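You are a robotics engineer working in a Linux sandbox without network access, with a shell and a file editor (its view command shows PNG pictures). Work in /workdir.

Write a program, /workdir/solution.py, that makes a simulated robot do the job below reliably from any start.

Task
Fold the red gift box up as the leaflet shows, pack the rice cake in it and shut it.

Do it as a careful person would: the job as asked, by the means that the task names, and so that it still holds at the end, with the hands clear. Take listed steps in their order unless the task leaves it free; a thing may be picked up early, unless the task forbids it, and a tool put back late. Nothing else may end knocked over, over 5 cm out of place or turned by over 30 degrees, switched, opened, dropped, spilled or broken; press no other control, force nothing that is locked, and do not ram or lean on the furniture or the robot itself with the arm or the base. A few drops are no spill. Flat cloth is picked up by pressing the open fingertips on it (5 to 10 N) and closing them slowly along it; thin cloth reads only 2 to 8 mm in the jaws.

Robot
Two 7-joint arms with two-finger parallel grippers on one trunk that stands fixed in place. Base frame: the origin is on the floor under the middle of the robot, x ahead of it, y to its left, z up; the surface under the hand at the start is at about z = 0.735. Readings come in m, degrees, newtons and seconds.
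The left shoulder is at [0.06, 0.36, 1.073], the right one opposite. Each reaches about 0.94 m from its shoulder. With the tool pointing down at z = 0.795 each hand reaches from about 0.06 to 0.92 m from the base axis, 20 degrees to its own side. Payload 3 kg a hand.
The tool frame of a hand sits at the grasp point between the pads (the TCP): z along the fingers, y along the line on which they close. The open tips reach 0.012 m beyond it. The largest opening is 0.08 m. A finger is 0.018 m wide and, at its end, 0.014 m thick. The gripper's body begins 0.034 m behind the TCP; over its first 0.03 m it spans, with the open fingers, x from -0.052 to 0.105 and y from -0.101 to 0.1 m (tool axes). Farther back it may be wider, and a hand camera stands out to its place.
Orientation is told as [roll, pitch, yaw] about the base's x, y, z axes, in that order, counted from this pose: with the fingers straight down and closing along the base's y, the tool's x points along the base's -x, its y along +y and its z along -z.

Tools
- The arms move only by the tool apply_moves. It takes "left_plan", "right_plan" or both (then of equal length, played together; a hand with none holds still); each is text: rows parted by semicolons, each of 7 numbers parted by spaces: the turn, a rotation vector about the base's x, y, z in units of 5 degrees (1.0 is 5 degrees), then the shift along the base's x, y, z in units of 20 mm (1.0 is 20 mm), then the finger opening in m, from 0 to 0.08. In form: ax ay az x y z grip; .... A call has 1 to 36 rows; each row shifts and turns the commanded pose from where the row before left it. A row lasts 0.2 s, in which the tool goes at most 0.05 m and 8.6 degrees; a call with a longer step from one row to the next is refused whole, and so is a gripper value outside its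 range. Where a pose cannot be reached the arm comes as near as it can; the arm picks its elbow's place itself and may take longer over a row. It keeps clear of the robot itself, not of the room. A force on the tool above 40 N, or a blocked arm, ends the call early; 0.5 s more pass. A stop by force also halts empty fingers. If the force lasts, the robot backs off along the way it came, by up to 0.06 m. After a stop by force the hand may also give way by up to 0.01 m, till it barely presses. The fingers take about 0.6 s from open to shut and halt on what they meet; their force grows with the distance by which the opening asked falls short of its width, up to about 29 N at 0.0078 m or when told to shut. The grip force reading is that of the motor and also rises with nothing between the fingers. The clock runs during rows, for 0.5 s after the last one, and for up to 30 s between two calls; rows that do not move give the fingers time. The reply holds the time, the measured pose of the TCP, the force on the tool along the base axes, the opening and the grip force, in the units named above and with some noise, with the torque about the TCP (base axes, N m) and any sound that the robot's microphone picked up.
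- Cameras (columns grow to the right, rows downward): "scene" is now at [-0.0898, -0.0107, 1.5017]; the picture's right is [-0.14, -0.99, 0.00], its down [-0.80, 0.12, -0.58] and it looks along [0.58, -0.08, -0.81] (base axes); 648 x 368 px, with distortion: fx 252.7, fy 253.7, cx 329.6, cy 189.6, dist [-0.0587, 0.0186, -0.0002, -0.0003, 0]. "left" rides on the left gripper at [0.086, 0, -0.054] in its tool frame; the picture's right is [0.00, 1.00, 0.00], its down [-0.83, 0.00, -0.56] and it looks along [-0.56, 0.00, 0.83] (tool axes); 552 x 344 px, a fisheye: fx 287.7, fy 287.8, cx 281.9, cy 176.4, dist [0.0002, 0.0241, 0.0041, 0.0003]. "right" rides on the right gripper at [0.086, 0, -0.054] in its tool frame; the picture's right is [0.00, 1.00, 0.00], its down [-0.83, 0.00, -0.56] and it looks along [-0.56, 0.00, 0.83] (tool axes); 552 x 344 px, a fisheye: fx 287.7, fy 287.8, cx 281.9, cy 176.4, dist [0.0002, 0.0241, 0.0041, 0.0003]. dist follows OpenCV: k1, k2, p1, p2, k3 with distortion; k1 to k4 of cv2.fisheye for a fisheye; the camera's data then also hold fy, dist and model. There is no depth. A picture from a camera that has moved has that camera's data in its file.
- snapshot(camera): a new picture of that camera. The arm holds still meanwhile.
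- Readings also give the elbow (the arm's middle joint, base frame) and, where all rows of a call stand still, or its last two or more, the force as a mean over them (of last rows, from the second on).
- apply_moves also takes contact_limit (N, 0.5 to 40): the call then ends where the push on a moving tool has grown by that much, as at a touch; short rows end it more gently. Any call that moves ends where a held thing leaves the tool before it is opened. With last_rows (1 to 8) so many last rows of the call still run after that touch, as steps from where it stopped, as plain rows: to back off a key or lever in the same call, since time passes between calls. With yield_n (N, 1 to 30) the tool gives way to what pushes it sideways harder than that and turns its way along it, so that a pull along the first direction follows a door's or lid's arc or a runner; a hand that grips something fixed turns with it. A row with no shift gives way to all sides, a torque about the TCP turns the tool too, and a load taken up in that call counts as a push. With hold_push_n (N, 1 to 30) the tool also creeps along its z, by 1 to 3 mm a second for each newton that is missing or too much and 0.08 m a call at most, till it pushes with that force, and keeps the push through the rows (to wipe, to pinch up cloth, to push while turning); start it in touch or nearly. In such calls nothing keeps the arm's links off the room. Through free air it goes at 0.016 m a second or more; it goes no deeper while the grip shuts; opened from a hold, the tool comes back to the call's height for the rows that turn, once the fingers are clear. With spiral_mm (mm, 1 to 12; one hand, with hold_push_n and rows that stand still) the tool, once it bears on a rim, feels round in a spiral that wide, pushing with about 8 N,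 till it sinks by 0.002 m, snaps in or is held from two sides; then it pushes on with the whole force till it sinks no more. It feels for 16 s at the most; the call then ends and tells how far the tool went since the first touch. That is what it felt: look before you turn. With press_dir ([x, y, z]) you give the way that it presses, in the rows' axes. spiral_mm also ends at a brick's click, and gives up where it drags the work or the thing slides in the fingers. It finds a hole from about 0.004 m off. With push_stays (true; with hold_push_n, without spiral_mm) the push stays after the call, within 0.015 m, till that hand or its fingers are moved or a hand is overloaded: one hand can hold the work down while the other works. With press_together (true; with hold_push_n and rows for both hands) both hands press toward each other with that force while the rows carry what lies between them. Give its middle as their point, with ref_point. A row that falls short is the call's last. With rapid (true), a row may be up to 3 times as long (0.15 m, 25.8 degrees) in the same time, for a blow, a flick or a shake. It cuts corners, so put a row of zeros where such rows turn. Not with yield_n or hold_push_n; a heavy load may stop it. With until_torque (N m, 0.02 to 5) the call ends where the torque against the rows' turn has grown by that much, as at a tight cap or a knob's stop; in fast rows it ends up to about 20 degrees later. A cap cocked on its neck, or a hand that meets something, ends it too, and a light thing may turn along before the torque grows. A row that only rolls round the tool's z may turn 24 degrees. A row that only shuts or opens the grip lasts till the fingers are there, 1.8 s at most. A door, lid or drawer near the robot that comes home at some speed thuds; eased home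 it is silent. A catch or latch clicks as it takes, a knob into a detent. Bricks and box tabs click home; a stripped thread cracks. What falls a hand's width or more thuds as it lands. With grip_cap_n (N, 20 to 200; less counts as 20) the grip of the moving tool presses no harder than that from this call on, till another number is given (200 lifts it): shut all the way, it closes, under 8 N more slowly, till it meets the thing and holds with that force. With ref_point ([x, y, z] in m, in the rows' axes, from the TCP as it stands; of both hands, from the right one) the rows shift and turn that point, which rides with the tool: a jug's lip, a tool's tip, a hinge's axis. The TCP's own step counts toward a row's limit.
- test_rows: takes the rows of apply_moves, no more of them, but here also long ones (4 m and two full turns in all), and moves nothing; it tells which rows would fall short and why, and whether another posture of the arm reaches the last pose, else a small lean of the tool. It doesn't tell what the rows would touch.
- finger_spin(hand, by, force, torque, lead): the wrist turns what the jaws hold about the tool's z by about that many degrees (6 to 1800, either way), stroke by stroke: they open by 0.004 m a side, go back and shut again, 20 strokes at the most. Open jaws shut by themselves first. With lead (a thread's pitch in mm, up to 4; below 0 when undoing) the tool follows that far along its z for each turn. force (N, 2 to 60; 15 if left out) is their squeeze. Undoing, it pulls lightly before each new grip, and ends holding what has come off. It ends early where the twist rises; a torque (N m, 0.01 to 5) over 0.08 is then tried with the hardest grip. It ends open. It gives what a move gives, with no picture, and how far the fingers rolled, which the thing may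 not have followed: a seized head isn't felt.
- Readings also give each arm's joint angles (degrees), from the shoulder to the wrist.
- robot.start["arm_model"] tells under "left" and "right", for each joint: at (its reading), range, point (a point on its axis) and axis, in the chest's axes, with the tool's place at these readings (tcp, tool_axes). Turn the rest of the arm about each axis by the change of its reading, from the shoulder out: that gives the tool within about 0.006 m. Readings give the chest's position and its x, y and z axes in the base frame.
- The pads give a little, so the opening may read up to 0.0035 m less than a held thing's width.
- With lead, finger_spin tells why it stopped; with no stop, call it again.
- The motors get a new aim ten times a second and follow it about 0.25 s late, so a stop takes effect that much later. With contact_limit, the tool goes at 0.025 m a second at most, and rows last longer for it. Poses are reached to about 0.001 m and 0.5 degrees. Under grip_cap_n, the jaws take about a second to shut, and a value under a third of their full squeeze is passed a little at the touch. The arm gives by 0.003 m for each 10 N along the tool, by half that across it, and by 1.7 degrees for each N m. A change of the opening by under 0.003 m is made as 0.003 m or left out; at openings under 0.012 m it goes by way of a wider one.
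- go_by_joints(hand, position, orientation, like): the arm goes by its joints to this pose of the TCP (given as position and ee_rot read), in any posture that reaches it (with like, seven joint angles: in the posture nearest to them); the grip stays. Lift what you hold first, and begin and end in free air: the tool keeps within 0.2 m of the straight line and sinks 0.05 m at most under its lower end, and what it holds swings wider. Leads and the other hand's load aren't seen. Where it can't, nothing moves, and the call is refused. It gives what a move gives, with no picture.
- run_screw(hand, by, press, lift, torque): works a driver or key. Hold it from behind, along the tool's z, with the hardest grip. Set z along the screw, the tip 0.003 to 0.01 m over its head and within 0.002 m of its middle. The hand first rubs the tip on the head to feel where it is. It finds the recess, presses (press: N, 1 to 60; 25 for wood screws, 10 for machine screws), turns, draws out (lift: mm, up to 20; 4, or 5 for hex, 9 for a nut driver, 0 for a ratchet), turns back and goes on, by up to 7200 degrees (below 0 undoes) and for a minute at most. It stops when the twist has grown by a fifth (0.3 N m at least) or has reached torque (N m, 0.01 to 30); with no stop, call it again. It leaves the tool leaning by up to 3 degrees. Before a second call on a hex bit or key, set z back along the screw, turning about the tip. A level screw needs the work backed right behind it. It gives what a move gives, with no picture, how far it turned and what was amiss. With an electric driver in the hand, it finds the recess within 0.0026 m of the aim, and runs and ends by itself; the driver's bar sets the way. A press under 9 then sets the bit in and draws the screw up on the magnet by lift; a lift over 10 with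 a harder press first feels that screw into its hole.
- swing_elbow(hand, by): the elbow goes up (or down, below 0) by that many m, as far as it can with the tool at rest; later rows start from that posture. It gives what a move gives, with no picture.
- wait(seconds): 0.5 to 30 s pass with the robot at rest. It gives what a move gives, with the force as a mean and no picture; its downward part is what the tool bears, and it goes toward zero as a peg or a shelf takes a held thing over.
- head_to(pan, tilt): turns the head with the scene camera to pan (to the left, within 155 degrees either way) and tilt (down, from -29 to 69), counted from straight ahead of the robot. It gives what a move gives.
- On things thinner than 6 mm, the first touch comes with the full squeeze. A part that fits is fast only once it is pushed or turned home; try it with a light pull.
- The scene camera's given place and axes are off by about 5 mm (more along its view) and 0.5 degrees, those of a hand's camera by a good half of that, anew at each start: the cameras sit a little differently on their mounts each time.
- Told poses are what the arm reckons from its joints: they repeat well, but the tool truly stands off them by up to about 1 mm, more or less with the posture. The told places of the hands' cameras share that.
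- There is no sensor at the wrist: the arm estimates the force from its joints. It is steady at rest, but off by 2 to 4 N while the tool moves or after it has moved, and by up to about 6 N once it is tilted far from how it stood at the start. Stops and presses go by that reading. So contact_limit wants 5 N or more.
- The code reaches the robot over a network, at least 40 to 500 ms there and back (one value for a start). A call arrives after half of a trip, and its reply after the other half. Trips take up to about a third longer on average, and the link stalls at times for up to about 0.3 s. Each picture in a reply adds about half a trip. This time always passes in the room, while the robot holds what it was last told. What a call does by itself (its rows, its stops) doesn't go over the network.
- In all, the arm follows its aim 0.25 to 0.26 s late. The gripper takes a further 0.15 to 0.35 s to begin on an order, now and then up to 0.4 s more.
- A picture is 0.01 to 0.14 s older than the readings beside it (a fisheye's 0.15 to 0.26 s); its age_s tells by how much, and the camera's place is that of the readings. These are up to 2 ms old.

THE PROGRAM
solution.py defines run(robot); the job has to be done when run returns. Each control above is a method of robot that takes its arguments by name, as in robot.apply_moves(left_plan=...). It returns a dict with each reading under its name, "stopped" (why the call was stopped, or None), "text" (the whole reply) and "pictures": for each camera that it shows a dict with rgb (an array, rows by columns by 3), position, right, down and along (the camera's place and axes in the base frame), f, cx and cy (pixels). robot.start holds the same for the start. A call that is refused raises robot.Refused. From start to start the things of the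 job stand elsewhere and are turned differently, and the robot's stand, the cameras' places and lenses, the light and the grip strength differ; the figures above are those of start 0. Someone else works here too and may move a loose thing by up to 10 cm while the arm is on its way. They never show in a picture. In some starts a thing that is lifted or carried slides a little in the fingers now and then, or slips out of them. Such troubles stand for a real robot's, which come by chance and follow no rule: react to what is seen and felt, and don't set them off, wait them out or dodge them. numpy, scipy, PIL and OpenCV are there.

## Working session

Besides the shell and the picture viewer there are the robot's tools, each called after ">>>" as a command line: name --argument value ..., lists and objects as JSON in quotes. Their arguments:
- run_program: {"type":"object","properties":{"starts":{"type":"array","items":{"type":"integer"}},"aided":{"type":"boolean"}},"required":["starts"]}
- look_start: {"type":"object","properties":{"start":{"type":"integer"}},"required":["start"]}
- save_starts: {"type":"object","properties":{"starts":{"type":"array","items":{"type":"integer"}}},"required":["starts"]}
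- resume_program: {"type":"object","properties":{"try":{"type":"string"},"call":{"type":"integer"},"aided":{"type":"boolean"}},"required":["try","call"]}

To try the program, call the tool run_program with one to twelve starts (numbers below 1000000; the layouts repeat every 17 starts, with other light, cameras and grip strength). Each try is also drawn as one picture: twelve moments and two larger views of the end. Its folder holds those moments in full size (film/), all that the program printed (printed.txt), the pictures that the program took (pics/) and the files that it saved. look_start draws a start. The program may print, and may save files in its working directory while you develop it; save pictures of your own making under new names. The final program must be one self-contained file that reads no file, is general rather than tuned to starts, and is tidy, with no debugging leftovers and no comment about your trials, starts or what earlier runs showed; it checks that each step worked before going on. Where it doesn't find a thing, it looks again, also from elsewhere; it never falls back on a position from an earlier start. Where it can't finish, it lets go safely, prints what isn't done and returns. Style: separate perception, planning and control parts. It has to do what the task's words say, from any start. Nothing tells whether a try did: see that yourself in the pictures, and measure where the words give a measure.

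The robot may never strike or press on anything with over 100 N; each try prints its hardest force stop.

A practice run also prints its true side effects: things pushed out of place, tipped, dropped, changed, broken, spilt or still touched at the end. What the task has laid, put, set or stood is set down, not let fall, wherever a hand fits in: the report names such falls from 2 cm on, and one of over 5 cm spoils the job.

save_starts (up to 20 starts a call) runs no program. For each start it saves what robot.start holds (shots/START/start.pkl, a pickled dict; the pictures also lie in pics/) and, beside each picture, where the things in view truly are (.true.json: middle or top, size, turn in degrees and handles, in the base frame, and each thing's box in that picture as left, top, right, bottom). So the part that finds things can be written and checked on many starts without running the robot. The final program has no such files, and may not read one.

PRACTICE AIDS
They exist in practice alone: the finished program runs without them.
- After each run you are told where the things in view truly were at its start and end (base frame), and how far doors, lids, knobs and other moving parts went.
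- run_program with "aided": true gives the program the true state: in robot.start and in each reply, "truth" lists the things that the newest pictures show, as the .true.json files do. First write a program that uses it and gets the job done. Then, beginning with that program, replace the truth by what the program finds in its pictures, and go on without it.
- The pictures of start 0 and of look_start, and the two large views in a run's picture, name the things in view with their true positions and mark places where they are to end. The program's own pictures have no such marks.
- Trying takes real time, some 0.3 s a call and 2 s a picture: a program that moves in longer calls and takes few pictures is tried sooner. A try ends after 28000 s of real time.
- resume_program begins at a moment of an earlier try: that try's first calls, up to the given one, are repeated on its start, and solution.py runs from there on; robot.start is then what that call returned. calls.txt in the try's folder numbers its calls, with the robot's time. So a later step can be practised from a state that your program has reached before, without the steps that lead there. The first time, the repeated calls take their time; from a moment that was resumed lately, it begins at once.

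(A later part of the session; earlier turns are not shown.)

```bash
cd /workdir && ls && ls dev | head -100 && wc -l src/*.py && cat src/a_control.py
```

```text
__pycache__
dev
pics
runs
shots
solution.py
src
start0
a.png
a_control_old2.py
a_control_old3.py
a_control_old4.py
b.png
b.sh
build.py
c1.py
c2.py
c3.py
c_plan_old.py
c_plan_old2.py
c_plan_old3.py
c_plan_old4.py
c_plan_old5.py
data.py
e10.py
e11.py
e12.py
e13.py
e14.py
e15.py
e2.py
e3.py
e4.py
e5.py
e6.py
e7.py
e8.py
e9.py
ed.py
g1.py
g2.py
g3.py
g4.py
g5.py
g6.py
g7.py
g8.py
g9.py
g9a.py
go.py
h.sh
h1.py
h2.py
h3.py
h4.py
h5.py
job.py
k1.py
k2.py
kin.py
kin2.py
kinrobot.py
l7.py
lg.py
lg2.py
lg3.py
lib.py
log.jsonl
lt.py
m1.png
m2.png
model.py
mont.py
o1.py
o1.txt
o2.py
o2.txt
off.py
p1.py
p2.py
p_esc.py
p_lid.py
pic.py
probe.py
q1.py
q2.py
r1.py
r10.py
r11.py
r12.py
r13.py
r2.py
r3.py
r4.py
r5.py
r6.py
r7.py
r8.py
r9.py
reach.py
real.py
rect.py
replay.py
s1.py
spy.py
src_bak1
src_bak2
src_bak3
  370 src/a_control.py
  491 src/b_perception.py
  611 src/c_plan.py
  517 src/d_job.py
 1989 total
"""Fold the gift box as its leaflet shows, pack the rice cake and shut the lid.

Lengths are in mm and angles in degrees unless they go to the robot. Work is planned in the box
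frame: origin on the board under the middle of the box floor, u toward the lid, v to the left, z up.
"""
import contextlib
import re
from collections import namedtuple

import cv2
import numpy as np
from scipy import ndimage
from scipy.spatial.transform import Rotation

HANDS = ("left", "right")
FINGERS_DOWN = np.diag([-1.0, 1.0, -1.0])
TIP = 12.2  # how far the fingertips reach beyond the TCP

Pose = namedtuple("Pose", "point axes gap")


class Trouble(Exception):
    """A step did not go as planned."""


def turn(axis, angle):
    return Rotation.from_euler(axis, angle, degrees=True).as_matrix()


def cos_sin(angle):
    return np.cos(np.radians(angle)), np.sin(np.radians(angle))


def steps(start, end, size=12):
    return np.linspace(start, end, int(np.ceil(abs(end - start) / size)) + 1)


def angle_between(axes, other):
    return np.degrees(np.arccos(np.clip((np.trace(axes @ other.T) - 1) / 2, -1, 1)))


class Frame:
    """A level frame on the board. Mirrored, it swaps left and right, hands included."""

    def __init__(self, origin, yaw, side=1):
        self.origin, self.yaw, self.side = np.array(origin, float), yaw, side
        self.flip = np.diag([1.0, side, 1.0])
        self.axes = turn("z", yaw) @ self.flip

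    def mirrored(self, side=-1):
        return Frame(self.origin, self.yaw, self.side * side)

    def moved(self, u=0.0, v=0.0, z=0.0, yaw=0.0):
        return Frame(self.to_base((u, v, z)), self.yaw + self.side * yaw, self.side)

    def to_base(self, points):
        return np.asarray(points, float) @ self.axes.T + self.origin

    def from_base(self, points):
        return (np.asarray(points, float) - self.origin) @ self.axes

    def hand(self, name):
        return name if self.side > 0 else HANDS[name == "left"]

    def pose_to_base(self, pose):
        return Pose(self.to_base(pose.point), self.axes @ pose.axes @ self.flip, pose.gap)

    def pose_from_base(self, pose):
        return Pose(self.from_base(pose.point), self.axes.T @ pose.axes @ self.flip, pose.gap)


# ---------------------------------------------------------------------------------------------
# Control
# ---------------------------------------------------------------------------------------------

FAST, BRISK, FOLD, SLOW = 45, 22, 10, 4  # mm a row
ROW_TURN, CALL_ROWS = 8.3, 36

Beat = namedtuple("Beat", "step rows ways free")


def beat(step=FAST, rows=1, **ways):
    """One stretch that both hands play together; each way is a pose or a list of poses."""
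    return Beat(step, rows, {hand: [way] if isinstance(way, Pose) else list(way) for hand, way in ways.items()}, False)


def fly(**ways):
    """A first beat through free air, on which an arm may take up another posture."""
    return beat(**ways)._replace(free=True)


def tilt_and_twist(axes):
    rotation = Rotation.from_matrix(axes @ FINGERS_DOWN)
    _, _, z, w = rotation.as_quat()
    twist = (2 * np.arctan2(z, w) + np.pi) % (2 * np.pi) - np.pi
    return np.append((rotation * Rotation.from_euler("z", -twist)).as_rotvec()[:2], twist)


def blend(start, end, share):
    """A pose between two others; the hand never twists the far way round, where the wrist's range ends."""
    x, y, twist = (1 - share) * tilt_and_twist(start.axes) + share * tilt_and_twist(end.axes)
    axes = (Rotation.from_rotvec([x, y, 0]) * Rotation.from_euler("z", twist)).as_matrix() @ FINGERS_DOWN
    return Pose(start.point + share * (end.point - start.point), axes, end.gap)


def refined(way):
    return [way[0]] + [blend(a, b, share) for a, b in zip(way, way[1:])
                       for share in np.linspace(0, 1, 2 + int(angle_between(a.axes, b.axes) / 20))[1:]]


def rows_along(way, step):
    """How many rows it takes to reach each pose of a way from its first."""
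    legs = [max(np.linalg.norm(b.point - a.point) / step, angle_between(a.axes, b.axes) / ROW_TURN, 1e-6)
            for a, b in zip(way, way[1:])]
    return np.concatenate([[0], np.cumsum(legs)])


def sample(way, marks, count):
    poses = []
    for mark in np.linspace(0, marks[-1], count + 1)[1:]:
        leg = min(np.searchsorted(marks, mark - 1e-9), len(way) - 1)
        poses.append(blend(way[leg - 1], way[leg], (mark - marks[leg - 1]) / (marks[leg] - marks[leg - 1])))
    return poses


def row_text(start, end):
    swing = Rotation.from_matrix(end.axes @ start.axes.T).as_rotvec(degrees=True)
    numbers = [*swing / 5, *(end.point - start.point) / 20, end.gap / 1000]
    return " ".join(f"{number:.5f}" for number in numbers)


class Arm:
    """Kinematics of one arm, for many postures at once."""

    def __init__(self, start, hand):
        model, chest = start["arm_model"][hand], np.array(start["chest position"])
        to_base = np.array(start["chest axes"]).T
        self.home, self.limits = np.radians(model["at"]), np.radians(model["range"]).T
        self.points = (np.array(model["point"]) @ to_base.T + chest) * 1000
        self.axes = np.array(model["axis"]) @ to_base.T
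        self.axes /= np.linalg.norm(self.axes, axis=1, keepdims=True)
        self.tcp = (to_base @ model["tcp"] + chest) * 1000
        self.tool = to_base @ np.array(model["tool_axes"]).T
        self.outward = 1 if hand == "left" else -1

    def forward(self, joints):
        """The joints' points and axes, the TCP and the tool's axes."""
        swing, shift = np.eye(3) + np.zeros((len(joints), 3, 3)), np.zeros((len(joints), 3))
        points, axes = [], []
        for point, axis, angle in zip(self.points, self.axes, (joints - self.home).T):
            points.append(swing @ point + shift)
            axes.append(swing @ axis)
            swing = swing @ Rotation.from_rotvec(angle[:, None] * axis).as_matrix()
            shift = points[-1] - swing @ point
        return np.stack(points, 1), np.stack(axes, 1), swing @ self.tcp + shift, swing @ self.tool

    def reach(self, pose, joints, rounds, plane=None):
        """Least-motion steps toward the pose, as the controller takes them; a plane's normal also places the elbow."""
        for _ in range(rounds):
            points, axes, tcp, tool = self.forward(joints)
            error = np.hstack([(pose.point - tcp) / 300,
                               Rotation.from_matrix(pose.axes @ tool.transpose(0, 2, 1)).as_rotvec()])
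            rates = np.dstack([np.cross(axes, tcp[:, None] - points) / 300, axes])
            if plane is not None:
                lift = np.einsum("njk,nk->nj", np.cross(axes, points[:, 3:4] - points), plane) * (np.arange(7) < 3)
                error = np.column_stack([error, np.einsum("nk,nk->n", points[:, 0] - points[:, 3], plane) / 300])
                rates = np.dstack([rates, lift / 300])
            gram = rates.transpose(0, 2, 1) @ rates + 1e-4 * np.eye(error.shape[1])
            step = (rates @ np.linalg.solve(gram, error[..., None]))[..., 0]
            joints = joints + step / np.maximum(1, np.abs(step).max(1, keepdims=True) / 0.3)
        return joints, np.linalg.norm(error, axis=1)

    def swivel_axes(self, wrist):
        """The outward and upward directions across the line from the shoulder to the wrist."""
        along = wrist - self.points[0]
        level = np.cross([0, 0, 1], along)
        up = np.cross(along, level)
        level, up = (axis / np.linalg.norm(axis, axis=-1, keepdims=True) for axis in (level, up))
        return self.outward * level, up

    def swivel(self, joints):
        """How far the elbow is swung outward from upright."""
        points = self.forward(joints)[0]
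        out, up = (((points[:, 3] - points[:, 0]) * axis).sum(1) for axis in self.swivel_axes(points[:, 4]))
        return np.degrees(np.arctan2(out, up))

    def swung(self, pose, joints, swivel):
        """The postures with the tool still at the pose and the elbow swung to the given angles, which must be near."""
        out, up = self.swivel_axes(self.forward(joints)[0][:, 4])
        c, s = cos_sin(np.reshape(swivel, (-1, 1)))
        return self.reach(pose, joints, 4, c * out - s * up)[0]

    def swings(self, pose, joints):
        """For each posture, itself and those that the elbow swings to without meeting a limit or flipping the wrist."""
        found = [joints]
        for step in (-10, 10):
            now = joints
            for _ in range(7):
                swivel = self.swivel(now) + step
                then = self.swung(pose, now, swivel)
                free = (self.room(then) > np.minimum(0.5, self.room(now))) & (np.abs(then - now).max(1) < 0.5)
                useful = np.abs(swivel - 55) < np.maximum(40, np.abs(swivel - step - 55))
                now = np.where((free & useful)[:, None], then, now)
                found.append(now)
        return np.stack(found, 1)

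    def elbow_out(self, pose):
        """A posture for the pose from which the elbow can be swung without passing over the shoulder."""
        heading = -self.outward * np.degrees(np.arctan2(*(pose.point - self.points[0])[1::-1]))
        joints = self.reach(pose, np.radians([[heading - 60, 45, 80, 130, -45, 65, 0]]), 30)[0]
        for swivel in steps(self.swivel(joints)[0], 20):
            joints = self.swung(pose, joints, swivel)
        joints[:, 6] = (joints[:, 6] - self.limits[0, 6]) % (2 * np.pi) + self.limits[0, 6]
        return joints

    def stretch(self, pose):
        """How far the wrist is from the shoulder, as a share of what the arm reaches with ease."""
        return np.linalg.norm(pose.point - 220 * pose.axes[:, 2] - self.points[0]) / 770

    def room(self, joints):
        """The least distance of a joint from its limit, or of the wrist from lying straight, in tens of degrees."""
        low, high = self.limits
        return np.degrees(np.minimum(np.minimum(joints - low, high - joints).min(1), joints[:, 5])) / 10

    def follow(self, joints, poses):
        """Where each posture ends after the poses, and its ease on the way: from 1 on, all joints have room."""
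        ease = np.full(len(joints), np.inf)
        for pose in poses:
            before, (joints, error) = joints, self.reach(pose, joints, 3)
            stride = np.degrees(np.abs(joints - before)).max(1)
            ease = np.min([ease, self.room(joints), 3 - error / 0.004, 3.2 - stride / 10, self.swivel(joints) / 12], 0)
        return joints, ease


class Arms:
    """Plays planned beats on the robot and keeps track of where both hands were sent."""

    def __init__(self, robot):
        self.robot, self.reply = robot, robot.start
        self.arm = {hand: Arm(robot.start, hand) for hand in HANDS}
        self.aim = {hand: self.measured(hand) for hand in HANDS}
        self.heard = ""

    def call(self, control, **arguments):
        try:
            self.reply = {**self.reply, **getattr(self.robot, control)(**arguments)}
        except self.robot.Refused as refusal:
            raise Trouble(str(refusal)) from refusal
        self.heard += self.reply["text"].partition("heard:")[2]
        return self.reply

    def measured(self, hand):
        axes = Rotation.from_euler("xyz", self.reply[hand + "_ee_rot"], degrees=True).as_matrix() @ FINGERS_DOWN
        return Pose(np.array(self.reply[hand + "_position"]) * 1000, axes, float(np.clip(self.gap(hand), 0, 80)))

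    def gap(self, hand):
        return self.reply[hand + "_finger_gap"] * 1000

    def grip(self, hand):
        return self.reply[hand + "_grip_force"]

    def pinches(self, hand):
        """Whether the jaws, told to shut, have card between them."""
        return self.aim[hand].gap == 0 and 1.5 < self.gap(hand) < 13

    def force(self, hand):
        return np.array(self.reply[hand + "_force"])

    def joints(self, hand):
        return np.radians([self.reply[hand + "_joint angles"]])

    def aimed(self, frame):
        return {hand: frame.pose_from_base(self.aim[frame.hand(hand)]) for hand in HANDS}

    def settle(self, hand):
        """Takes the pose of an unloaded hand as its aim, since the controller's aim drifts at stops and releases."""
        if np.linalg.norm(self.force(hand)) < 7:
            self.aim[hand] = self.measured(hand)._replace(gap=self.aim[hand].gap)

    def tracks(self, frame, beats):
        """The pose of each hand after every row, beginning with the one it starts from."""
        tracks = {hand: [self.aim[hand]] for hand in HANDS}
        for step, least, ways, _ in beats:
            ways = {frame.hand(hand): refined([tracks[frame.hand(hand)][-1], *map(frame.pose_to_base, way)])
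                    for hand, way in ways.items()}
            marks = {hand: rows_along(way, step) for hand, way in ways.items()}
            count = max([least] + [int(np.ceil(mark[-1] - 0.01)) for mark in marks.values()])
            for hand, track in tracks.items():
                track += sample(ways[hand], marks[hand], count) if hand in ways else [track[-1]] * count
        return tracks

    def play(self, frame, beats, later=(), **options):
        """Later beats are not played, but the elbows are placed to suit them too."""
        free = beats[0].free
        flight = len(self.tracks(frame, beats[:1])["left"]) if free and len(beats) + len(later) > 1 else 0
        hands = {frame.hand(hand) for each in (*beats, *later) for hand in each.ways}
        tracks = self.tracks(frame, [*beats, *later])
        whole = all([self.place_elbow(hand, tracks[hand], 1 if free else 0.3, flight) for hand in sorted(hands)])
        for hand in map(frame.hand, beats[0].ways if free else ()):
            self.settle(hand)
        self.send(self.tracks(frame, beats if whole else beats[:1]), options)
        if not whole:
            tracks = self.tracks(frame, [*beats[1:], *later])
            for hand in sorted(hands):
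                self.place_elbow(hand, tracks[hand], 1, 0)
            self.send(self.tracks(frame, beats[1:]), options)

    def place_elbow(self, hand, track, enough, flight):
        """Swings the elbow, with the tool at rest, to where the arm follows the track best.

        Tells whether that will do, or another swing is due after the first poses of the track, the flight.
        """
        arm, joints = self.arm[hand], self.joints(hand)
        if track[-1] is track[0] or arm.swivel(joints)[0] < 4 or arm.follow(joints, track[1:])[1][0] >= enough:
            return True
        postures = arm.swings(track[0], joints)[0]
        ease, whole = arm.follow(postures, track)[1], True
        if flight and ease.max() < 1:
            landed, first = arm.follow(postures, track[:flight])
            second = arm.follow(arm.swings(track[flight - 1], landed).reshape(-1, 7), track[flight - 1:])[1]
            in_two = np.minimum(first, second.reshape(len(postures), -1).max(1))
            if in_two.max() > ease.max() + 0.2:
                ease, whole = in_two, False
        rise = arm.forward(postures)[0][:, 3, 2] - arm.forward(joints)[0][0, 3, 2]
        best = np.argmax(np.minimum(ease, 1.8) + 0.2 * (np.abs(rise) < 1) - arm.swivel(postures) / 400)
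        if abs(rise[best]) >= 1:
            self.call("swing_elbow", hand=hand, by=float(rise[best]) / 1000)
            self.settle(hand)
        return whole

    def send(self, tracks, options):
        """Sends the tracks as rows.

        Card that gives way in the jaws is reported as a thing lost, and a hand that presses may be stopped by a jolt:
        the rows go on after the first kind of stop, and twice after the second.
        """
        jolts = 0
        while len(tracks["left"]) > 1:
            parts = {hand: track[:CALL_ROWS + 1] for hand, track in tracks.items()}
            moving = [hand for hand, part in parts.items() if part[-1] is not part[0]] or HANDS
            plans = {hand + "_plan": ";".join(map(row_text, parts[hand], parts[hand][1:])) for hand in moving}
            self.call("apply_moves", **plans, **options)
            stop = self.reply["stopped"] or ""
            self.aim = {hand: part[-1] for hand, part in parts.items()}
            if not stop and "out of reach" not in self.reply["text"]:
                tracks = {hand: track[CALL_ROWS:] for hand, track in tracks.items()}
                continue
            rows = min([len(parts["left"]) - 1] + [int(row) for row in re.findall(r"row (\d+)", stop)])
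            for hand in HANDS if stop else moving:
                self.aim[hand] = self.measured(hand)._replace(gap=parts[hand][rows].gap)
            jolts += "held thing left" not in stop
            if not stop or jolts > 2 or "contact_limit" in options:
                raise Trouble(stop or "a hand fell short")
            tracks = self.rest_of(tracks, rows, moving)

    def rest_of(self, tracks, rows, moving):
        """The tracks from where the hands were stopped, which may be a little before the end of so many rows."""
        def distance(row):
            return sum(np.linalg.norm(tracks[hand][row].point - self.aim[hand].point) for hand in moving).round()
        reached = min(range(rows, 0, -1), key=distance)
        return {hand: [self.aim[hand], *(blend(self.aim[hand], track[reached], share) for share in (1 / 3, 2 / 3)),
                       *track[reached:]] for hand, track in tracks.items()}

    def spread_elbows(self):
        """Brings both elbows outward, where the arms keep clear of each other; the hands end where they are."""
        for hand, pose in self.aim.items():
            angles = Rotation.from_matrix(pose.axes @ FINGERS_DOWN).as_euler("xyz", degrees=True)
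            with contextlib.suppress(Trouble):
                self.call("go_by_joints", hand=hand, position=list(pose.point / 1000), orientation=list(angles),
                          like=list(np.degrees(self.arm[hand].elbow_out(pose)[0])))
```

```bash
cd /workdir && cat src/d_job.py
```

```text
# ---------------------------------------------------------------------------------------------
# The job, step by step
# ---------------------------------------------------------------------------------------------

PLAIN, MIRRORED = 1, -1  # mirrored, a plan for the right hand and side is played by the left hand on the left side
SIDE = {PLAIN: "right", MIRRORED: "left"}
TRIES = 3
ARM_STIFFNESS = 4.5  # N for each mm


class GiveUp(Exception):
    """A step did not work however often it was tried."""


class Job:
    def __init__(self, robot):
        self.arms = Arms(robot)
        self.eyes = Eyes(self.arms)
        self.box = self.board = self.cake = None
        self.seen = FLAT
        self.moved_last = ()

    # Means that all steps share

    def now(self, side):
        return self.arms.aimed(self.box.frame.mirrored(side))

    def angle(self, crease):
        return self.box.angles[crease]

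    def wall_and_lid(self):
        return self.angle("back wall"), self.angle("back wall") + self.angle("lid")

    def expect(self, angles, shift=0):
        self.box = Box(self.box.frame.moved(shift), {**self.box.angles, **angles})

    def play(self, side, beats, later=(), **options):
        """After a stop, a hand that holds the box goes back to where it began."""
        frame, before = self.box.frame.mirrored(side), self.now(side)
        hands = {hand for each in beats for hand in each.ways}
        pinching = {hand for hand in hands if self.arms.pinches(frame.hand(hand))}
        self.moved_last = [frame.hand(hand) for hand in hands]
        try:
            self.arms.play(frame, beats, later, **options)
        except Trouble:
            pinching = {hand for hand in pinching if self.arms.pinches(frame.hand(hand))}
            holders = {hand: before[hand] for hand in HANDS if hand not in hands or hand in pinching}
            if holders:
                self.arms.play(frame, [beat(FOLD, **holders)])
            raise

    def within_reach(self, side, plans):
        """The first of the plans that stretches neither arm, else the one that stretches them least."""
        frame = self.box.frame.mirrored(side)

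        def stretch(plan):
            return max(self.arms.arm[frame.hand(hand)].stretch(frame.pose_to_base(pose)) for each in plan
                       for hand, way in each.ways.items() for pose in way)
        return min(plans, key=lambda plan: max(stretch(plan), 1))

    def bear_down(self, side, hand, force):
        """A hand that touches the card sinks or rises until it presses with about that force."""
        missing = force - self.arms.force(self.box.frame.mirrored(side).hand(hand))[2]
        if abs(missing) > 3:
            self.play(side, bear_down(self.now(side), hand, np.clip(missing / ARM_STIFFNESS, -3, 3.5)))

    def back_off(self):
        free = [hand for hand in self.moved_last if not self.arms.pinches(hand)]
        for plan in (draw_back, stand_up) if free else ():
            with contextlib.suppress(Trouble):
                self.arms.play(GROUND, plan(self.arms.aimed(GROUND), free))
                return

    def look(self, changed=()):
        """Measures the box anew; if it is not to be made out, again from farther off."""
        for _ in range(TRIES):
            held = any(map(self.arms.pinches, HANDS))
            box = locate_box(self.box, self.eyes.views(), changed, self.seen, 1.2 if held else 3)
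            if box:
                self.box, self.seen = box, box.angles
                return
            self.back_off()
        raise GiveUp("the box is not to be seen")

    def attempt(self, what, step, *arguments):
        """Repeats a step until it tells that it has worked."""
        for _ in range(TRIES):
            try:
                if step(*arguments):
                    return
                print(f"Trying to {what}: it has not worked yet.")
            except Trouble as trouble:
                print(f"Trying to {what}: {trouble}.")
                self.back_off()
                if self.board:
                    self.look([crease for crease in ("front wall", "back wall", "lid") if self.angle(crease) < 80])
        raise GiveUp(f"could not {what}")

    def folded(self, crease, expected, least):
        """Looks whether a crease has been folded far enough."""
        self.expect({crease: expected})
        self.look([crease])
        return (self.angle(crease) - least) * (expected - least) >= 0

    def hold(self, side, hand, plan):
        """Unless the hand pinches card already, it takes hold by the plan."""
        def take():
            self.play(side, plan(self.now(side)))
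            if not self.arms.pinches(holder):
                raise Trouble("the jaws are empty")
            return True
        holder = self.box.frame.mirrored(side).hand(hand)
        if not self.arms.pinches(holder):
            self.attempt("take hold of the box", take)

    def hold_front_wall(self, side=PLAIN):
        self.hold(side, "left", lambda now: take_front_wall(now, self.angle("front wall")))

    def hold_right_wall(self):
        self.hold(PLAIN, "right", lambda _: clamp_side())

    def hold_left_wall(self):
        self.hold(PLAIN, "left", take_side_wall)

    def hold_lid(self, low):
        self.hold(MIRRORED, "left", lambda now: take_lid(now, *self.wall_and_lid(), low))

    def regrip_lid(self, changed, low):
        """Lets the box settle on the board before it is measured."""
        self.play(MIRRORED, set_gap(self.now(MIRRORED), "left", 30))
        self.look(changed)
        self.play(MIRRORED, retake_lid(*self.wall_and_lid(), low))

    # Finding things and making room

    def survey(self):
        blank = find_blank(self.eyes.views())
        if not blank:
            pan, tilt = self.arms.reply["head pan, tilt"]
            self.arms.call("head_to", pan=-20 * np.sign(pan), tilt=tilt)
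            self.arms.play(GROUND.moved(420, -120), survey(0))
            return False
        self.box, views = blank, []
        for view in (0, 1):
            self.play(PLAIN, survey(view))
            views += self.eyes.views()
        blank = self.eyes.calibrate(find_blank(views) or blank, views)
        if blank:
            self.box, self.board = blank, find_board(views, blank.frame)
            self.cake = find_cake(views, self.board, self.board.origin, 560)
        return bool(blank)

    def search_cake(self):
        """The left hand looks down where the cake was last seen, then round about."""
        middle = self.cake.centre if self.cake else self.board.to_base((-60, BOARD_HALF[1], 20))
        for u, v in ((0, 0), (-120, 60), (-60, -150), (-140, -330)):
            frame = cake_frame(self.cake or Cake(middle, 90, 0))
            frame = Frame(middle + (u, v, 0), frame.yaw if u == v == 0 else 0)
            self.arms.play(frame, over_cake(self.arms.aimed(frame), 190))
            cake = find_cake(self.eyes.views(), self.board, frame.origin, 260)
            if cake:
                self.cake = cake
                return
        raise GiveUp("the rice cake is not to be seen")

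    def make_room(self):
        self.arms.spread_elbows()
        self.attempt("find the flat box", self.survey)
        if not self.cake:
            self.search_cake()
        if not choose_workplace(self.board, self.cake):
            self.attempt("move the rice cake aside", self.move_cake_aside)

    def move_cake_aside(self):
        place = choose_cake_place(self.board, self.workplace())
        self.attempt("pick the rice cake up", self.pick_cake)
        self.set_cake_down(place)
        self.search_cake()
        self.play(PLAIN, survey(1))
        return np.linalg.norm(self.cake.centre - place.centre) < 40

    def workplace(self):
        return choose_workplace(self.board, self.cake) or choose_workplace(self.board) or self.board.moved(-160)

    # Leaflet step 2: front and back wall

    def fold_long_walls(self):
        side = MIRRORED if self.box.frame.yaw > 20 else PLAIN
        self.attempt("ease the back crease", self.ease_back_crease, side)
        self.attempt("fold the front wall", self.fold_front_wall, side)
        self.attempt("fold the back wall", self.fold_back_wall, side)
        self.attempt("bring the box to the workplace", self.carry_box, side)
        if side == MIRRORED:
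            self.play(side, let_go_front(self.now(side)))
            self.look()

    def overhang(self):
        return -BOARD_HALF[0] - self.board.from_base(self.box.frame.to_base((-HALF_WIDTH - WALL, 0, 0)))[0]

    def slide_to_edge(self):
        distance = 22 - self.overhang()
        choices = (WING_EDGE, WING_EDGE), (WING_EDGE, FLAP_EDGE), (FLAP_EDGE, WING_EDGE)
        self.play(PLAIN, self.within_reach(PLAIN, [slide_forward(distance, *edges) for edges in choices]))
        self.expect({}, -distance)
        self.look()
        return self.overhang() > 12

    def offer_front_edge(self, side):
        """A pad only gets under the front edge where that overhangs the board, which may be close to the trunk."""
        if self.overhang() < 12 and self.angle("front wall") < 12:
            self.attempt("slide the blank over the board's edge", self.slide_to_edge)
        if self.now(side)["left"].gap > SCOOP_GAP:
            self.play(side, set_gap(self.now(side), "left", SCOOP_GAP))

    def press_blank(self, side, u, force):
        self.play(side, touch_blank(self.now(side), u))
        self.bear_down(side, "right", force)

    def ease_back_crease(self, side):
        self.offer_front_edge(side)
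        self.press_blank(side, 70, 22)
        self.play(side, ease_back_crease(self.now(side)))
        self.press_blank(side, 12, 27)
        self.play(side, leave_front_edge())
        self.expect({"front wall": 0}, 3)
        return self.folded("back wall", 11, 6)

    def fold_front_wall(self, side):
        self.offer_front_edge(side)
        if self.now(side)["right"].point[2] > 25:
            self.press_blank(side, 12, 27)
        self.play(side, fold_front_wall(self.now(side)))
        self.expect({"back wall": 11}, 2)
        return self.folded("front wall", 64, 48)

    def fold_back_wall(self, side):
        self.play(side, hold_side_flap())
        self.bear_down(side, "left", 18)
        wall = max(self.angle("back wall"), 11)
        plans = [fold_back_wall(self.now(side), wall, v, gap) for v, gap in ((10, 76), (-32, 40))]
        self.play(side, self.within_reach(side, plans))
        self.expect({}, -6)
        return self.folded("back wall", 61, 46)

    def carry_box(self, side):
        self.hold_front_wall(side)
        frame, target = self.box.frame.mirrored(side), self.workplace()
        self.play(side, carry(self.now(side), *frame.from_base(target.origin)[:2], side * (target.yaw - frame.yaw)))
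        self.box = self.box._replace(frame=target)
        self.look()
        return np.linalg.norm(self.box.frame.origin - target.origin) < 15 and abs(self.box.frame.yaw - target.yaw) < 6

    # Leaflet steps 3 and 4: ears and outer walls

    def fold_ears_and_flaps(self):
        for end in ("back", "front"):
            self.attempt(f"fold the right {end} ear", self.fold_ear, PLAIN, end)
        self.attempt("raise the right side", self.raise_side, PLAIN)
        self.expect({"back wall": self.angle("back wall") + 3})
        self.hold_lid(low=False)
        self.play(PLAIN, let_go_front(self.now(PLAIN)))
        self.look()
        for end in ("front", "back"):
            self.attempt(f"fold the left {end} ear", self.fold_ear, MIRRORED, end)
        self.regrip_lid(["back wall"], low=False)
        self.attempt("raise the left side", self.raise_side, MIRRORED)

    def hold_for_side(self, side):
        if side == PLAIN:
            self.hold_front_wall()
        else:
            self.hold_lid(low=False)

    def fold_ear(self, side, end):
        self.hold_for_side(side)
        self.play(side, fold_ear(1 if end == "back" else -1, self.angle(f"{end} wall") + 1))
        self.expect({"back wall": min(self.angle("back wall"), 53)})
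        return self.folded(f"{SIDE[side]} {end} ear", 70, 48)

    def raise_side(self, side):
        self.hold_for_side(side)
        self.play(side, raise_side(self.now(side), *{PLAIN: (224, 4), MIRRORED: (98, 6.5)}[side]))
        return self.folded(f"{SIDE[side]} outer wall", 45, 32)

    # Leaflet step 5: inner walls

    def fold_double_walls(self):
        self.attempt("set the front and back wall upright", self.bar_left_side)
        self.attempt("fold the right double wall", self.fold_double_wall, PLAIN)
        self.hold_lid(low=True)
        self.lift_bar()
        self.attempt("fold the left double wall", self.fold_double_wall, MIRRORED)

    def bar_left_side(self):
        """The left palm holds the left flap over the ears, and so both long walls, while the right side is folded."""
        self.hold_lid(low=False)
        if self.angle("left wall top") > 70:
            self.lift_bar()
        self.attempt("right the back wall", self.right_back_wall)
        self.play(MIRRORED, bar_side(self.now(MIRRORED)))
        self.play(MIRRORED, let_go_lid(self.now(MIRRORED)))
        self.play(PLAIN, park(self.now(PLAIN)))
        self.expect({"front wall": 84, "back wall": 85, "lid": 0, "right outer wall": 18,
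                     "left outer wall": 90, "left wall top": 90, "left front ear": 90, "left back ear": 90}, 15)
        self.look(["back wall", "front wall", "right outer wall"])
        return min(self.angle("front wall"), self.angle("back wall")) > 72

    def right_back_wall(self):
        self.hold_lid(low=False)
        self.play(MIRRORED, swing_lid(self.now(MIRRORED), 85 - self.angle("back wall")))
        self.expect({"lid": 4}, -5)
        return self.folded("back wall", 80, 66)

    def lift_bar(self):
        self.play(MIRRORED, lift_bar(self.now(MIRRORED)))
        self.expect({"left outer wall": 47, "left wall top": 54, "left front ear": 83})
        self.regrip_lid(["left outer wall"], low=True)

    def fold_double_wall(self, side):
        outer, top, inner = (f"{SIDE[side]} {part}" for part in ("outer wall", "wall top", "inner wall"))
        if side == MIRRORED:
            self.hold_lid(low=True)
        self.arms.heard = ""
        with contextlib.suppress(Trouble):
            self.play(side, roll_side(side == PLAIN or self.angle(outer) < 34))
            self.latch(side)
        latched = "click" in self.arms.heard
        if latched:
            self.expect({outer: 90, top: 82, inner: 98, f"{SIDE[side]} front ear": 90, f"{SIDE[side]} back ear": 90,
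                         "front wall": 88, "back wall": 88})
            if side == MIRRORED:
                self.play(side, let_go_lid(self.now(side)))
        self.play(side, leave_side(self.now(side)))
        self.look([] if latched else [outer, top, inner])
        return latched

    def latch(self, side):
        """The tab lies over its slot when the double wall is squeezed just flat; a harder squeeze keeps it up."""
        hand, asked = SIDE[side], 7.0
        self.play(side, seat_side())
        for _ in range(7):
            self.play(side, squeeze_side(asked, 21))
            gap, grip = self.arms.gap(hand), self.arms.grip(hand)
            if gap < DOUBLE_WALL - 1.5:
                return
            for stroke in (press_side(asked, 10.5), squeeze_side(asked, 13)):
                if "click" not in self.arms.heard:
                    self.play(side, stroke)
            if "click" in self.arms.heard:
                self.play(side, squeeze_side(0, 20))
                return
            stiffness = np.clip(grip / max(gap - asked, 0.5), 2, 8)
            asked = max(DOUBLE_WALL - (10 if gap < DOUBLE_WALL + 0.5 else max(12, grip + 3)) / stiffness, 0)

    # The rice cake

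    def open_lid(self):
        self.attempt("fold the left lid wing", self.fold_wing, MIRRORED)
        self.attempt("bend the lid back", self.push_lid_back)
        self.play(PLAIN, leave_side(self.now(PLAIN)))
        self.look()

    def push_lid_back(self):
        self.hold_right_wall()
        self.play(MIRRORED, push_lid_back(self.now(MIRRORED), self.angle("back wall")))
        return self.folded("lid", -53, -38)

    def holds_cake(self):
        return self.arms.aim["left"].gap == CAKE_GAP and self.arms.grip("left") > 2.5

    def cake_stays(self):
        """Looks whether the cake still lies where the hand is going."""
        before, self.cake = self.cake, follow_cake(self.eyes.views(), self.board, self.cake)
        if not self.cake:
            self.cake = before
            raise Trouble("the rice cake is out of sight")
        return np.linalg.norm(self.cake.centre - before.centre) < 12

    def pick_cake(self):
        self.moved_last = ["left"]
        self.search_cake()
        for _ in range(TRIES):
            frame = cake_frame(self.cake)
            self.arms.play(frame, over_cake(self.arms.aimed(frame), 70))
            if self.cake_stays():
                break
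        frame = cake_frame(self.cake)
        self.arms.play(frame, over_cake(self.arms.aimed(frame), 50)[:1])
        self.arms.play(frame, astride_cake(), contact_limit=6)
        if not self.cake_stays():
            raise Trouble("the rice cake has moved")
        self.arms.play(frame, lift_cake())
        if not self.holds_cake():
            self.set_cake_down(self.cake)
        return self.holds_cake()

    def set_cake_down(self, place):
        frame = cake_frame(place)
        self.arms.play(frame, set_cake_down(self.arms.aimed(frame)))
        self.cake = place

    def pack_cake(self):
        self.attempt("pack the rice cake", self.lay_cake)
        self.play(MIRRORED, park(self.now(MIRRORED)))

    def lay_cake(self):
        if not self.holds_cake():
            self.attempt("pick the rice cake up", self.pick_cake)
        self.play(PLAIN, bring_cake(self.now(PLAIN)), lay_cake(0))
        if self.holds_cake():
            cake = find_held_cake(self.eyes.views(), self.arms.aim["left"])
            self.play(PLAIN, lay_cake(np.clip(-self.box.frame.from_base(cake.centre)[1], -30, 30)))
        self.look()
        return cake_is_inside(self.box, self.eyes.views())

    # Leaflet steps 6 and 7: wings, tuck flap and lid

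    def fold_lid_flaps(self):
        self.attempt("right the lid", self.right_lid)
        self.attempt("fold the tuck flap", self.fold_tuck)
        self.hold_left_wall()
        self.play(MIRRORED, let_go_lid(self.now(MIRRORED)))
        self.look(["lid"])
        self.attempt("fold the right lid wing", self.fold_wing, PLAIN)
        self.play(PLAIN, park(self.now(PLAIN)))
        self.play(MIRRORED, leave_side(self.now(MIRRORED)))
        self.look(["lid"])

    def right_lid(self):
        self.hold_lid(low=True)
        self.play(MIRRORED, set_lid(self.now(MIRRORED), *self.wall_and_lid(), [(88, 103), (88, 85)]))
        return self.folded("lid", -2, -15)

    def fold_tuck(self):
        self.hold_lid(low=True)
        self.play(PLAIN, fold_tuck(*self.wall_and_lid()))
        return self.folded("tuck flap", 66, 48)

    def fold_wing(self, side):
        if side == PLAIN:
            self.hold_left_wall()
        else:
            self.hold_right_wall()
        wall, lid = self.wall_and_lid()
        self.play(side, fold_wing(self.now(side), wall, lid + 3))
        self.expect({"lid": self.angle("lid") - 7 * (side == PLAIN)})
        return self.folded(f"{SIDE[side]} lid wing", 74, 52)

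    def shut_lid(self):
        self.attempt("shut the lid", self.close_lid)

    def close_lid(self):
        if self.angle("lid") < 24:
            self.attempt("guide the wings into the box", self.guide_wings)
        if self.angle("lid") < 62:
            self.tuck_flap_in()
        if not self.lid_stays_down():
            return False
        self.play(MIRRORED, press_lid_home())
        return self.lid_stays_down() and self.angle("lid") > 85.5

    def guide_wings(self):
        wall, lid = self.wall_and_lid()
        self.play(PLAIN, take_wings(wall, lid) + wings_in(wall, lid, 147) + crease_lid(wall))
        self.expect({"left lid wing": 87, "right lid wing": 87, "tuck flap": 63}, -4)
        return self.folded("lid", 35, 24)

    def tuck_flap_in(self):
        self.play(MIRRORED, hold_wall_top())
        if self.angle("lid") < 40:
            self.expect({"lid": 41}, 3)
        self.look()
        wall, lid = self.wall_and_lid()
        fold = min(self.angle("tuck flap"), 64)
        self.play(MIRRORED, take_ridge(wall, lid, fold) + lower_lid(wall) + tuck_in(wall) + press_lid())

    def lid_stays_down(self):
        """With both hands clear, the lid springs up again unless its flap is in the box."""
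        for side in (PLAIN, MIRRORED):
            self.play(side, park(self.now(side)))
        self.expect({"lid": 90, "tuck flap": 88})
        self.look(["lid"])
        down = lid_is_down(self.box, self.eyes.views())
        if not down:
            self.expect({"lid": 46, "tuck flap": 48})
        return down

    def let_go(self):
        if self.holds_cake():
            self.set_cake_down(self.cake)
        now = self.arms.aimed(GROUND)
        self.arms.play(GROUND, [beat(**{hand: now[hand]._replace(gap=max(now[hand].gap, 24)) for hand in HANDS})])
        for _ in range(2):
            self.arms.play(GROUND, draw_back(self.arms.aimed(GROUND), HANDS))


def run(robot):
    job = Job(robot)
    stages = [("finding the things", job.make_room),
              ("front and back wall", job.fold_long_walls),
              ("ears and outer walls", job.fold_ears_and_flaps),
              ("inner walls", job.fold_double_walls),
              ("opening the lid", job.open_lid),
              ("packing the rice cake", job.pack_cake),
              ("lid wings and tuck flap", job.fold_lid_flaps),
              ("shutting the lid", job.shut_lid)]
    for index, (_, stage) in enumerate(stages):
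        try:
            stage()
        except (GiveUp, Trouble) as reason:
            print(f"Stopped: {reason}. Not done: {', '.join(name for name, _ in stages[index:])}.")
            with contextlib.suppress(Trouble):
                job.let_go()
            return
    print("The box is folded, packed and shut.")
```

```bash
cd /workdir && sed -n 1,135p src/c_plan.py && echo ...... && sed -n 405,500p src/c_plan.py
```

```text
# ---------------------------------------------------------------------------------------------
# Planning
# ---------------------------------------------------------------------------------------------

FRONT, BACK = (-HALF_WIDTH, CARD / 2), (HALF_WIDTH, CARD / 2)  # (u, z) of the two long creases
SCOOP_GAP = 24


def attitude(yaw=0.0, back=0.0, side=0.0):
    """Tool axes. At yaw 0 the jaws close along v, camera in front; the wrist leans to +u by back, to +v by side."""
    return turn("y", back) @ turn("x", -side) @ turn("z", yaw) @ FINGERS_DOWN


def put(spot, point, axes, gap):
    """The pose that brings a spot of the tool to a point."""
    return Pose(np.asarray(point, float) - axes @ np.asarray(spot, float), axes, gap)


def pad(finger, point, axes, gap):
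    """The end of the pad of the finger on the tool's +y (1) or -y (-1) side is at the point."""
    return put((0, finger * gap / 2, TIP), point, axes, gap)


def tips(point, axes, gap):
    """The fingertips stand on the point, with their lowest corner at its height."""
    corners = np.array([(x, y, z) for x, z in ((-9, 8.5), (-5.5, TIP), (5.5, TIP), (9, 8.5))
                        for y in (-gap / 2 - 13, gap / 2 + 13)])
    pose = put((0, 0, TIP), point, axes, gap)
    return shifted(pose, z=point[2] - (corners @ axes[2] + pose.point[2]).min())


def shifted(pose, u=0.0, v=0.0, z=0.0):
    return pose._replace(point=pose.point + (u, v, z))


def drawn_back(pose, distance):
    return pose._replace(point=pose.point - distance * pose.axes[:, 2])


def at_height(pose, z):
    return shifted(pose, z=z - pose.point[2])


def upright(pose):
    return pose._replace(axes=attitude(np.degrees(tilt_and_twist(pose.axes)[2])))


def about(crease, radius, elevation, v):
    """A point at that radius from a long crease; elevation counts from +u."""
    c, s = cos_sin(elevation)
    return np.array([crease[0] + radius * c, v, crease[1] + radius * s])


def mirror(pose):
    flip = np.diag([1.0, -1.0, 1.0])
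    return Pose(flip @ pose.point, flip @ pose.axes @ flip, pose.gap)


def both(step, way, rows=1):
    """The right hand goes the way, and the left one its mirror image."""
    return beat(step, rows, right=way, left=[mirror(pose) for pose in way])


HAND_ROOM = np.array([(25, 355), (47, 225), (82, 170)])  # corners (u, v) of the left hand's room beside the box


def cake_clearance(workplace, cake):
    """How far the cake lies from the left hand's room, and from where the hand that takes it would meet the box."""
    hull, middle = workplace.from_base(cake_hull(cake))[:, None, :2], workplace.from_base(cake.centre)[:2]
    return min((hull - HAND_ROOM).max(2).min(),
               np.linalg.norm(np.maximum(np.abs(middle - (57, 0)) - (108, 100), 0)) - 115)


def choose_workplace(board, cake=None):
    """Of the places on the board that are clear of the leaflet and the cake, the one that the arms reach best."""
    def fits(place):
        floor = board.from_base(place.to_base([(u, v, 0) for u, v in PANELS["floor"].outline]))
        return ((np.abs(floor[:, :2]) < BOARD_HALF - 15).all() and board.from_base(place.origin)[0] <= -115
                and (cake is None or cake_clearance(place, cake) >= 10))

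    def strain(place):
        x, y, _ = place.origin
        return np.hypot(2.5 * (x - 455), y + 160 - 1.5 * max(x - 470, 0))
    places = [GROUND.moved(x, y, yaw=-2) for x in range(410, 541, 5)
              for y in range(-260, -39, 5) if x <= 490 or y >= -90]
    return min(filter(fits, places), key=strain, default=None)


def choose_cake_place(board, workplace):
    """On the table along the left edge of the board, no farther off than it takes."""
    cakes = [Cake(board.to_base((u, BOARD_HALF[1] + 65, CAKE_SIZE[2] / 2 - BOARD)), board.yaw, 0)
             for u in range(-60, 151, 10)]
    return max(cakes, key=lambda cake: min(cake_clearance(workplace, cake), 25))


def draw_back(now, hands):
    return [beat(BRISK, **{hand: shifted(drawn_back(now[hand], 30), z=30) for hand in hands})]


def stand_up(now, hands):
    """For a hand that cannot draw back, because its wrist leans toward the robot."""
    return [beat(BRISK, **{hand: upright(shifted(now[hand], z=30)) for hand in hands})]


def survey(view):
    """Both hands look down on the blank: first from the front, then from the sides."""
    pose = (tips((20, -150, 240), attitude(back=15), 76), tips((50, -175, 200), attitude(90), 76))[view]
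    return [both(FAST, [pose])._replace(free=True)]


WING_EDGE, FLAP_EDGE = (200, 110), (57, 185)


def slide_forward(distance, left, right):
    """Each hand pushes the far edge of the lid wing or of the side flap on its side."""
    def pusher(edge, pushed, z):
        return tips((edge[0] - pushed, -edge[1], z), attitude(90, back=-12), 4)

    def pushers(pushed, z):
        return dict(left=mirror(pusher(left, pushed, z)), right=pusher(right, pushed, z))
    return [fly(**pushers(-8, 60)),
            beat(BRISK, **pushers(-8, 8)),
            beat(SLOW, **pushers(-8, -0.6)),
            beat(7, **pushers(distance, -0.6)),
            beat(BRISK, **pushers(distance - 4, 20)),
            both(FAST, [tips((40, -165, 150), attitude(90), 76)])]


def swung(pose, pivot, axis, angle):
    """The pose after a turn about a line through the pivot."""
    swing = turn(axis, angle)
    return Pose(swing @ (pose.point - pivot) + pivot, swing @ pose.axes, pose.gap)

......

def park(now):
    return [beat(right=[at_height(now["right"], max(now["right"].point[2], 150)), PARKED])]


def push_lid_back(now, wall):
    def pusher(lid, depth=0):
        return put((-9, 0, TIP), on_lid(wall, lid, 116, depth, -60), attitude(), 0)
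    arc = [pusher(lid) for lid in steps(wall, -12)]
    start = pusher(wall, 24)
    return [fly(right=[at_height(now["right"], 230), at_height(start, 230)]),
            beat(BRISK, right=start),
            beat(BRISK, right=arc),
            beat(),
            beat(BRISK, right=[pusher(lid) for lid in steps(0, 60)] + [pusher(60, 30)]),
            beat(right=[shifted(pusher(60, 30), v=-130), PARKED])]


def set_lid(now, wall, lid, stages):
    """The left hand, which holds the lid, takes the back wall and the lid through the stages, each a pair of angles."""
    def moved(to_wall, to_lid):
        pose = swung(now["left"], on_lid(wall, lid, 0, 0, 0), "y", lid - to_lid)
        return shifted(pose, *(on_lid(to_wall, lid, 0, 0, 0) - on_lid(wall, lid, 0, 0, 0)))
    stages = np.array([(wall, lid), *stages])
    return [beat(FOLD, left=[moved(*angles) for angles in np.linspace(a, b, 6)[1:]])
            for a, b in zip(stages, stages[1:])]


CAKE_GAP = 34.2  # asking for this gap gives a grip that holds the cake without denting it


def cake_frame(cake):
    """At the middle of the cake with v along it, whichever way round suits the left wrist."""
    return Frame(cake.centre, (cake.yaw + 165) % 180 - 75)


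def cake_jaws(z, gap):
    return Pose(np.array([0.0, 0.0, z]), attitude(-90), gap)


def over_cake(now, z):
    return [fly(left=[at_height(now["left"], max(now["left"].point[2], z)), cake_jaws(z, 72)])]


def astride_cake():
    return [beat(SLOW + 1, left=cake_jaws(CAKE_GRIP_HEIGHT, 72))]


def lift_cake():
    return [beat(left=cake_jaws(CAKE_GRIP_HEIGHT, CAKE_GAP)), beat(rows=3), beat(FOLD, left=cake_jaws(26, CAKE_GAP))]


def set_cake_down(now):
    return [beat(30, left=[at_height(now["left"], 70), cake_jaws(70, CAKE_GAP)]),
            beat(FOLD, left=cake_jaws(CAKE_GRIP_HEIGHT + 2, CAKE_GAP)),
            beat(left=cake_jaws(CAKE_GRIP_HEIGHT + 2, 60)),
            beat(BRISK, left=cake_jaws(110, 60))]


CAKE_LOW = Pose(np.array([7, 0, 45.0]), attitude(-90, back=-14), CAKE_GAP)


def bring_cake(now):
    """The cake is turned beside the box, clear of the folded wing; the hand leans toward the robot, off the lid."""
    over = shifted(CAKE_LOW, u=-10, z=85)
    return [beat(BRISK, left=at_height(now["left"], 130)),
            beat(30, left=[shifted(over, v=np.clip(now["left"].point[1], 220, 300)), over])]


def lay_cake(v):
    """The hand goes down at v as far as the fingers fit between the walls."""
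    low = shifted(CAKE_LOW, v=v)
    opened = low._replace(gap=48)
    return [beat(BRISK, left=[shifted(low, u=-10, z=85), shifted(low, z=40)]),
            beat(FOLD, left=low),
            beat(left=opened),
            beat(BRISK, left=shifted(opened, u=-10, z=90))]


def fold_wing(now, wall, lid):
    """The rear finger, reaching in from the side, sweeps the right wing round."""
    def pusher(depth, v):
        return put((-7, -30, TIP), on_lid(wall, lid, 54, depth, v), attitude(90, back=90 - lid, side=-52), 60)
    start = pusher(-25, -124)
    arc = [pusher(*spot) for spot in ((-3, -124), (18, -118), (32, -105), (38, -88), (35, -72), (30, -58))]
    clear = drawn_back(now["right"], 60)
    return [fly(right=[clear, tips((clear.point[0], -170, 170), attitude(45, side=-25), 60), drawn_back(start, 50)]),
            beat(BRISK, right=start),
            beat(FOLD, right=arc),
            beat(),
            beat(BRISK, right=[arc[4], arc[3], pusher(36, -125)]),
            beat(right=drawn_back(pusher(36, -125), 50))]


def on_tuck(wall, lid, fold, radius, v):
    """A point on the outside of the tuck flap."""
```

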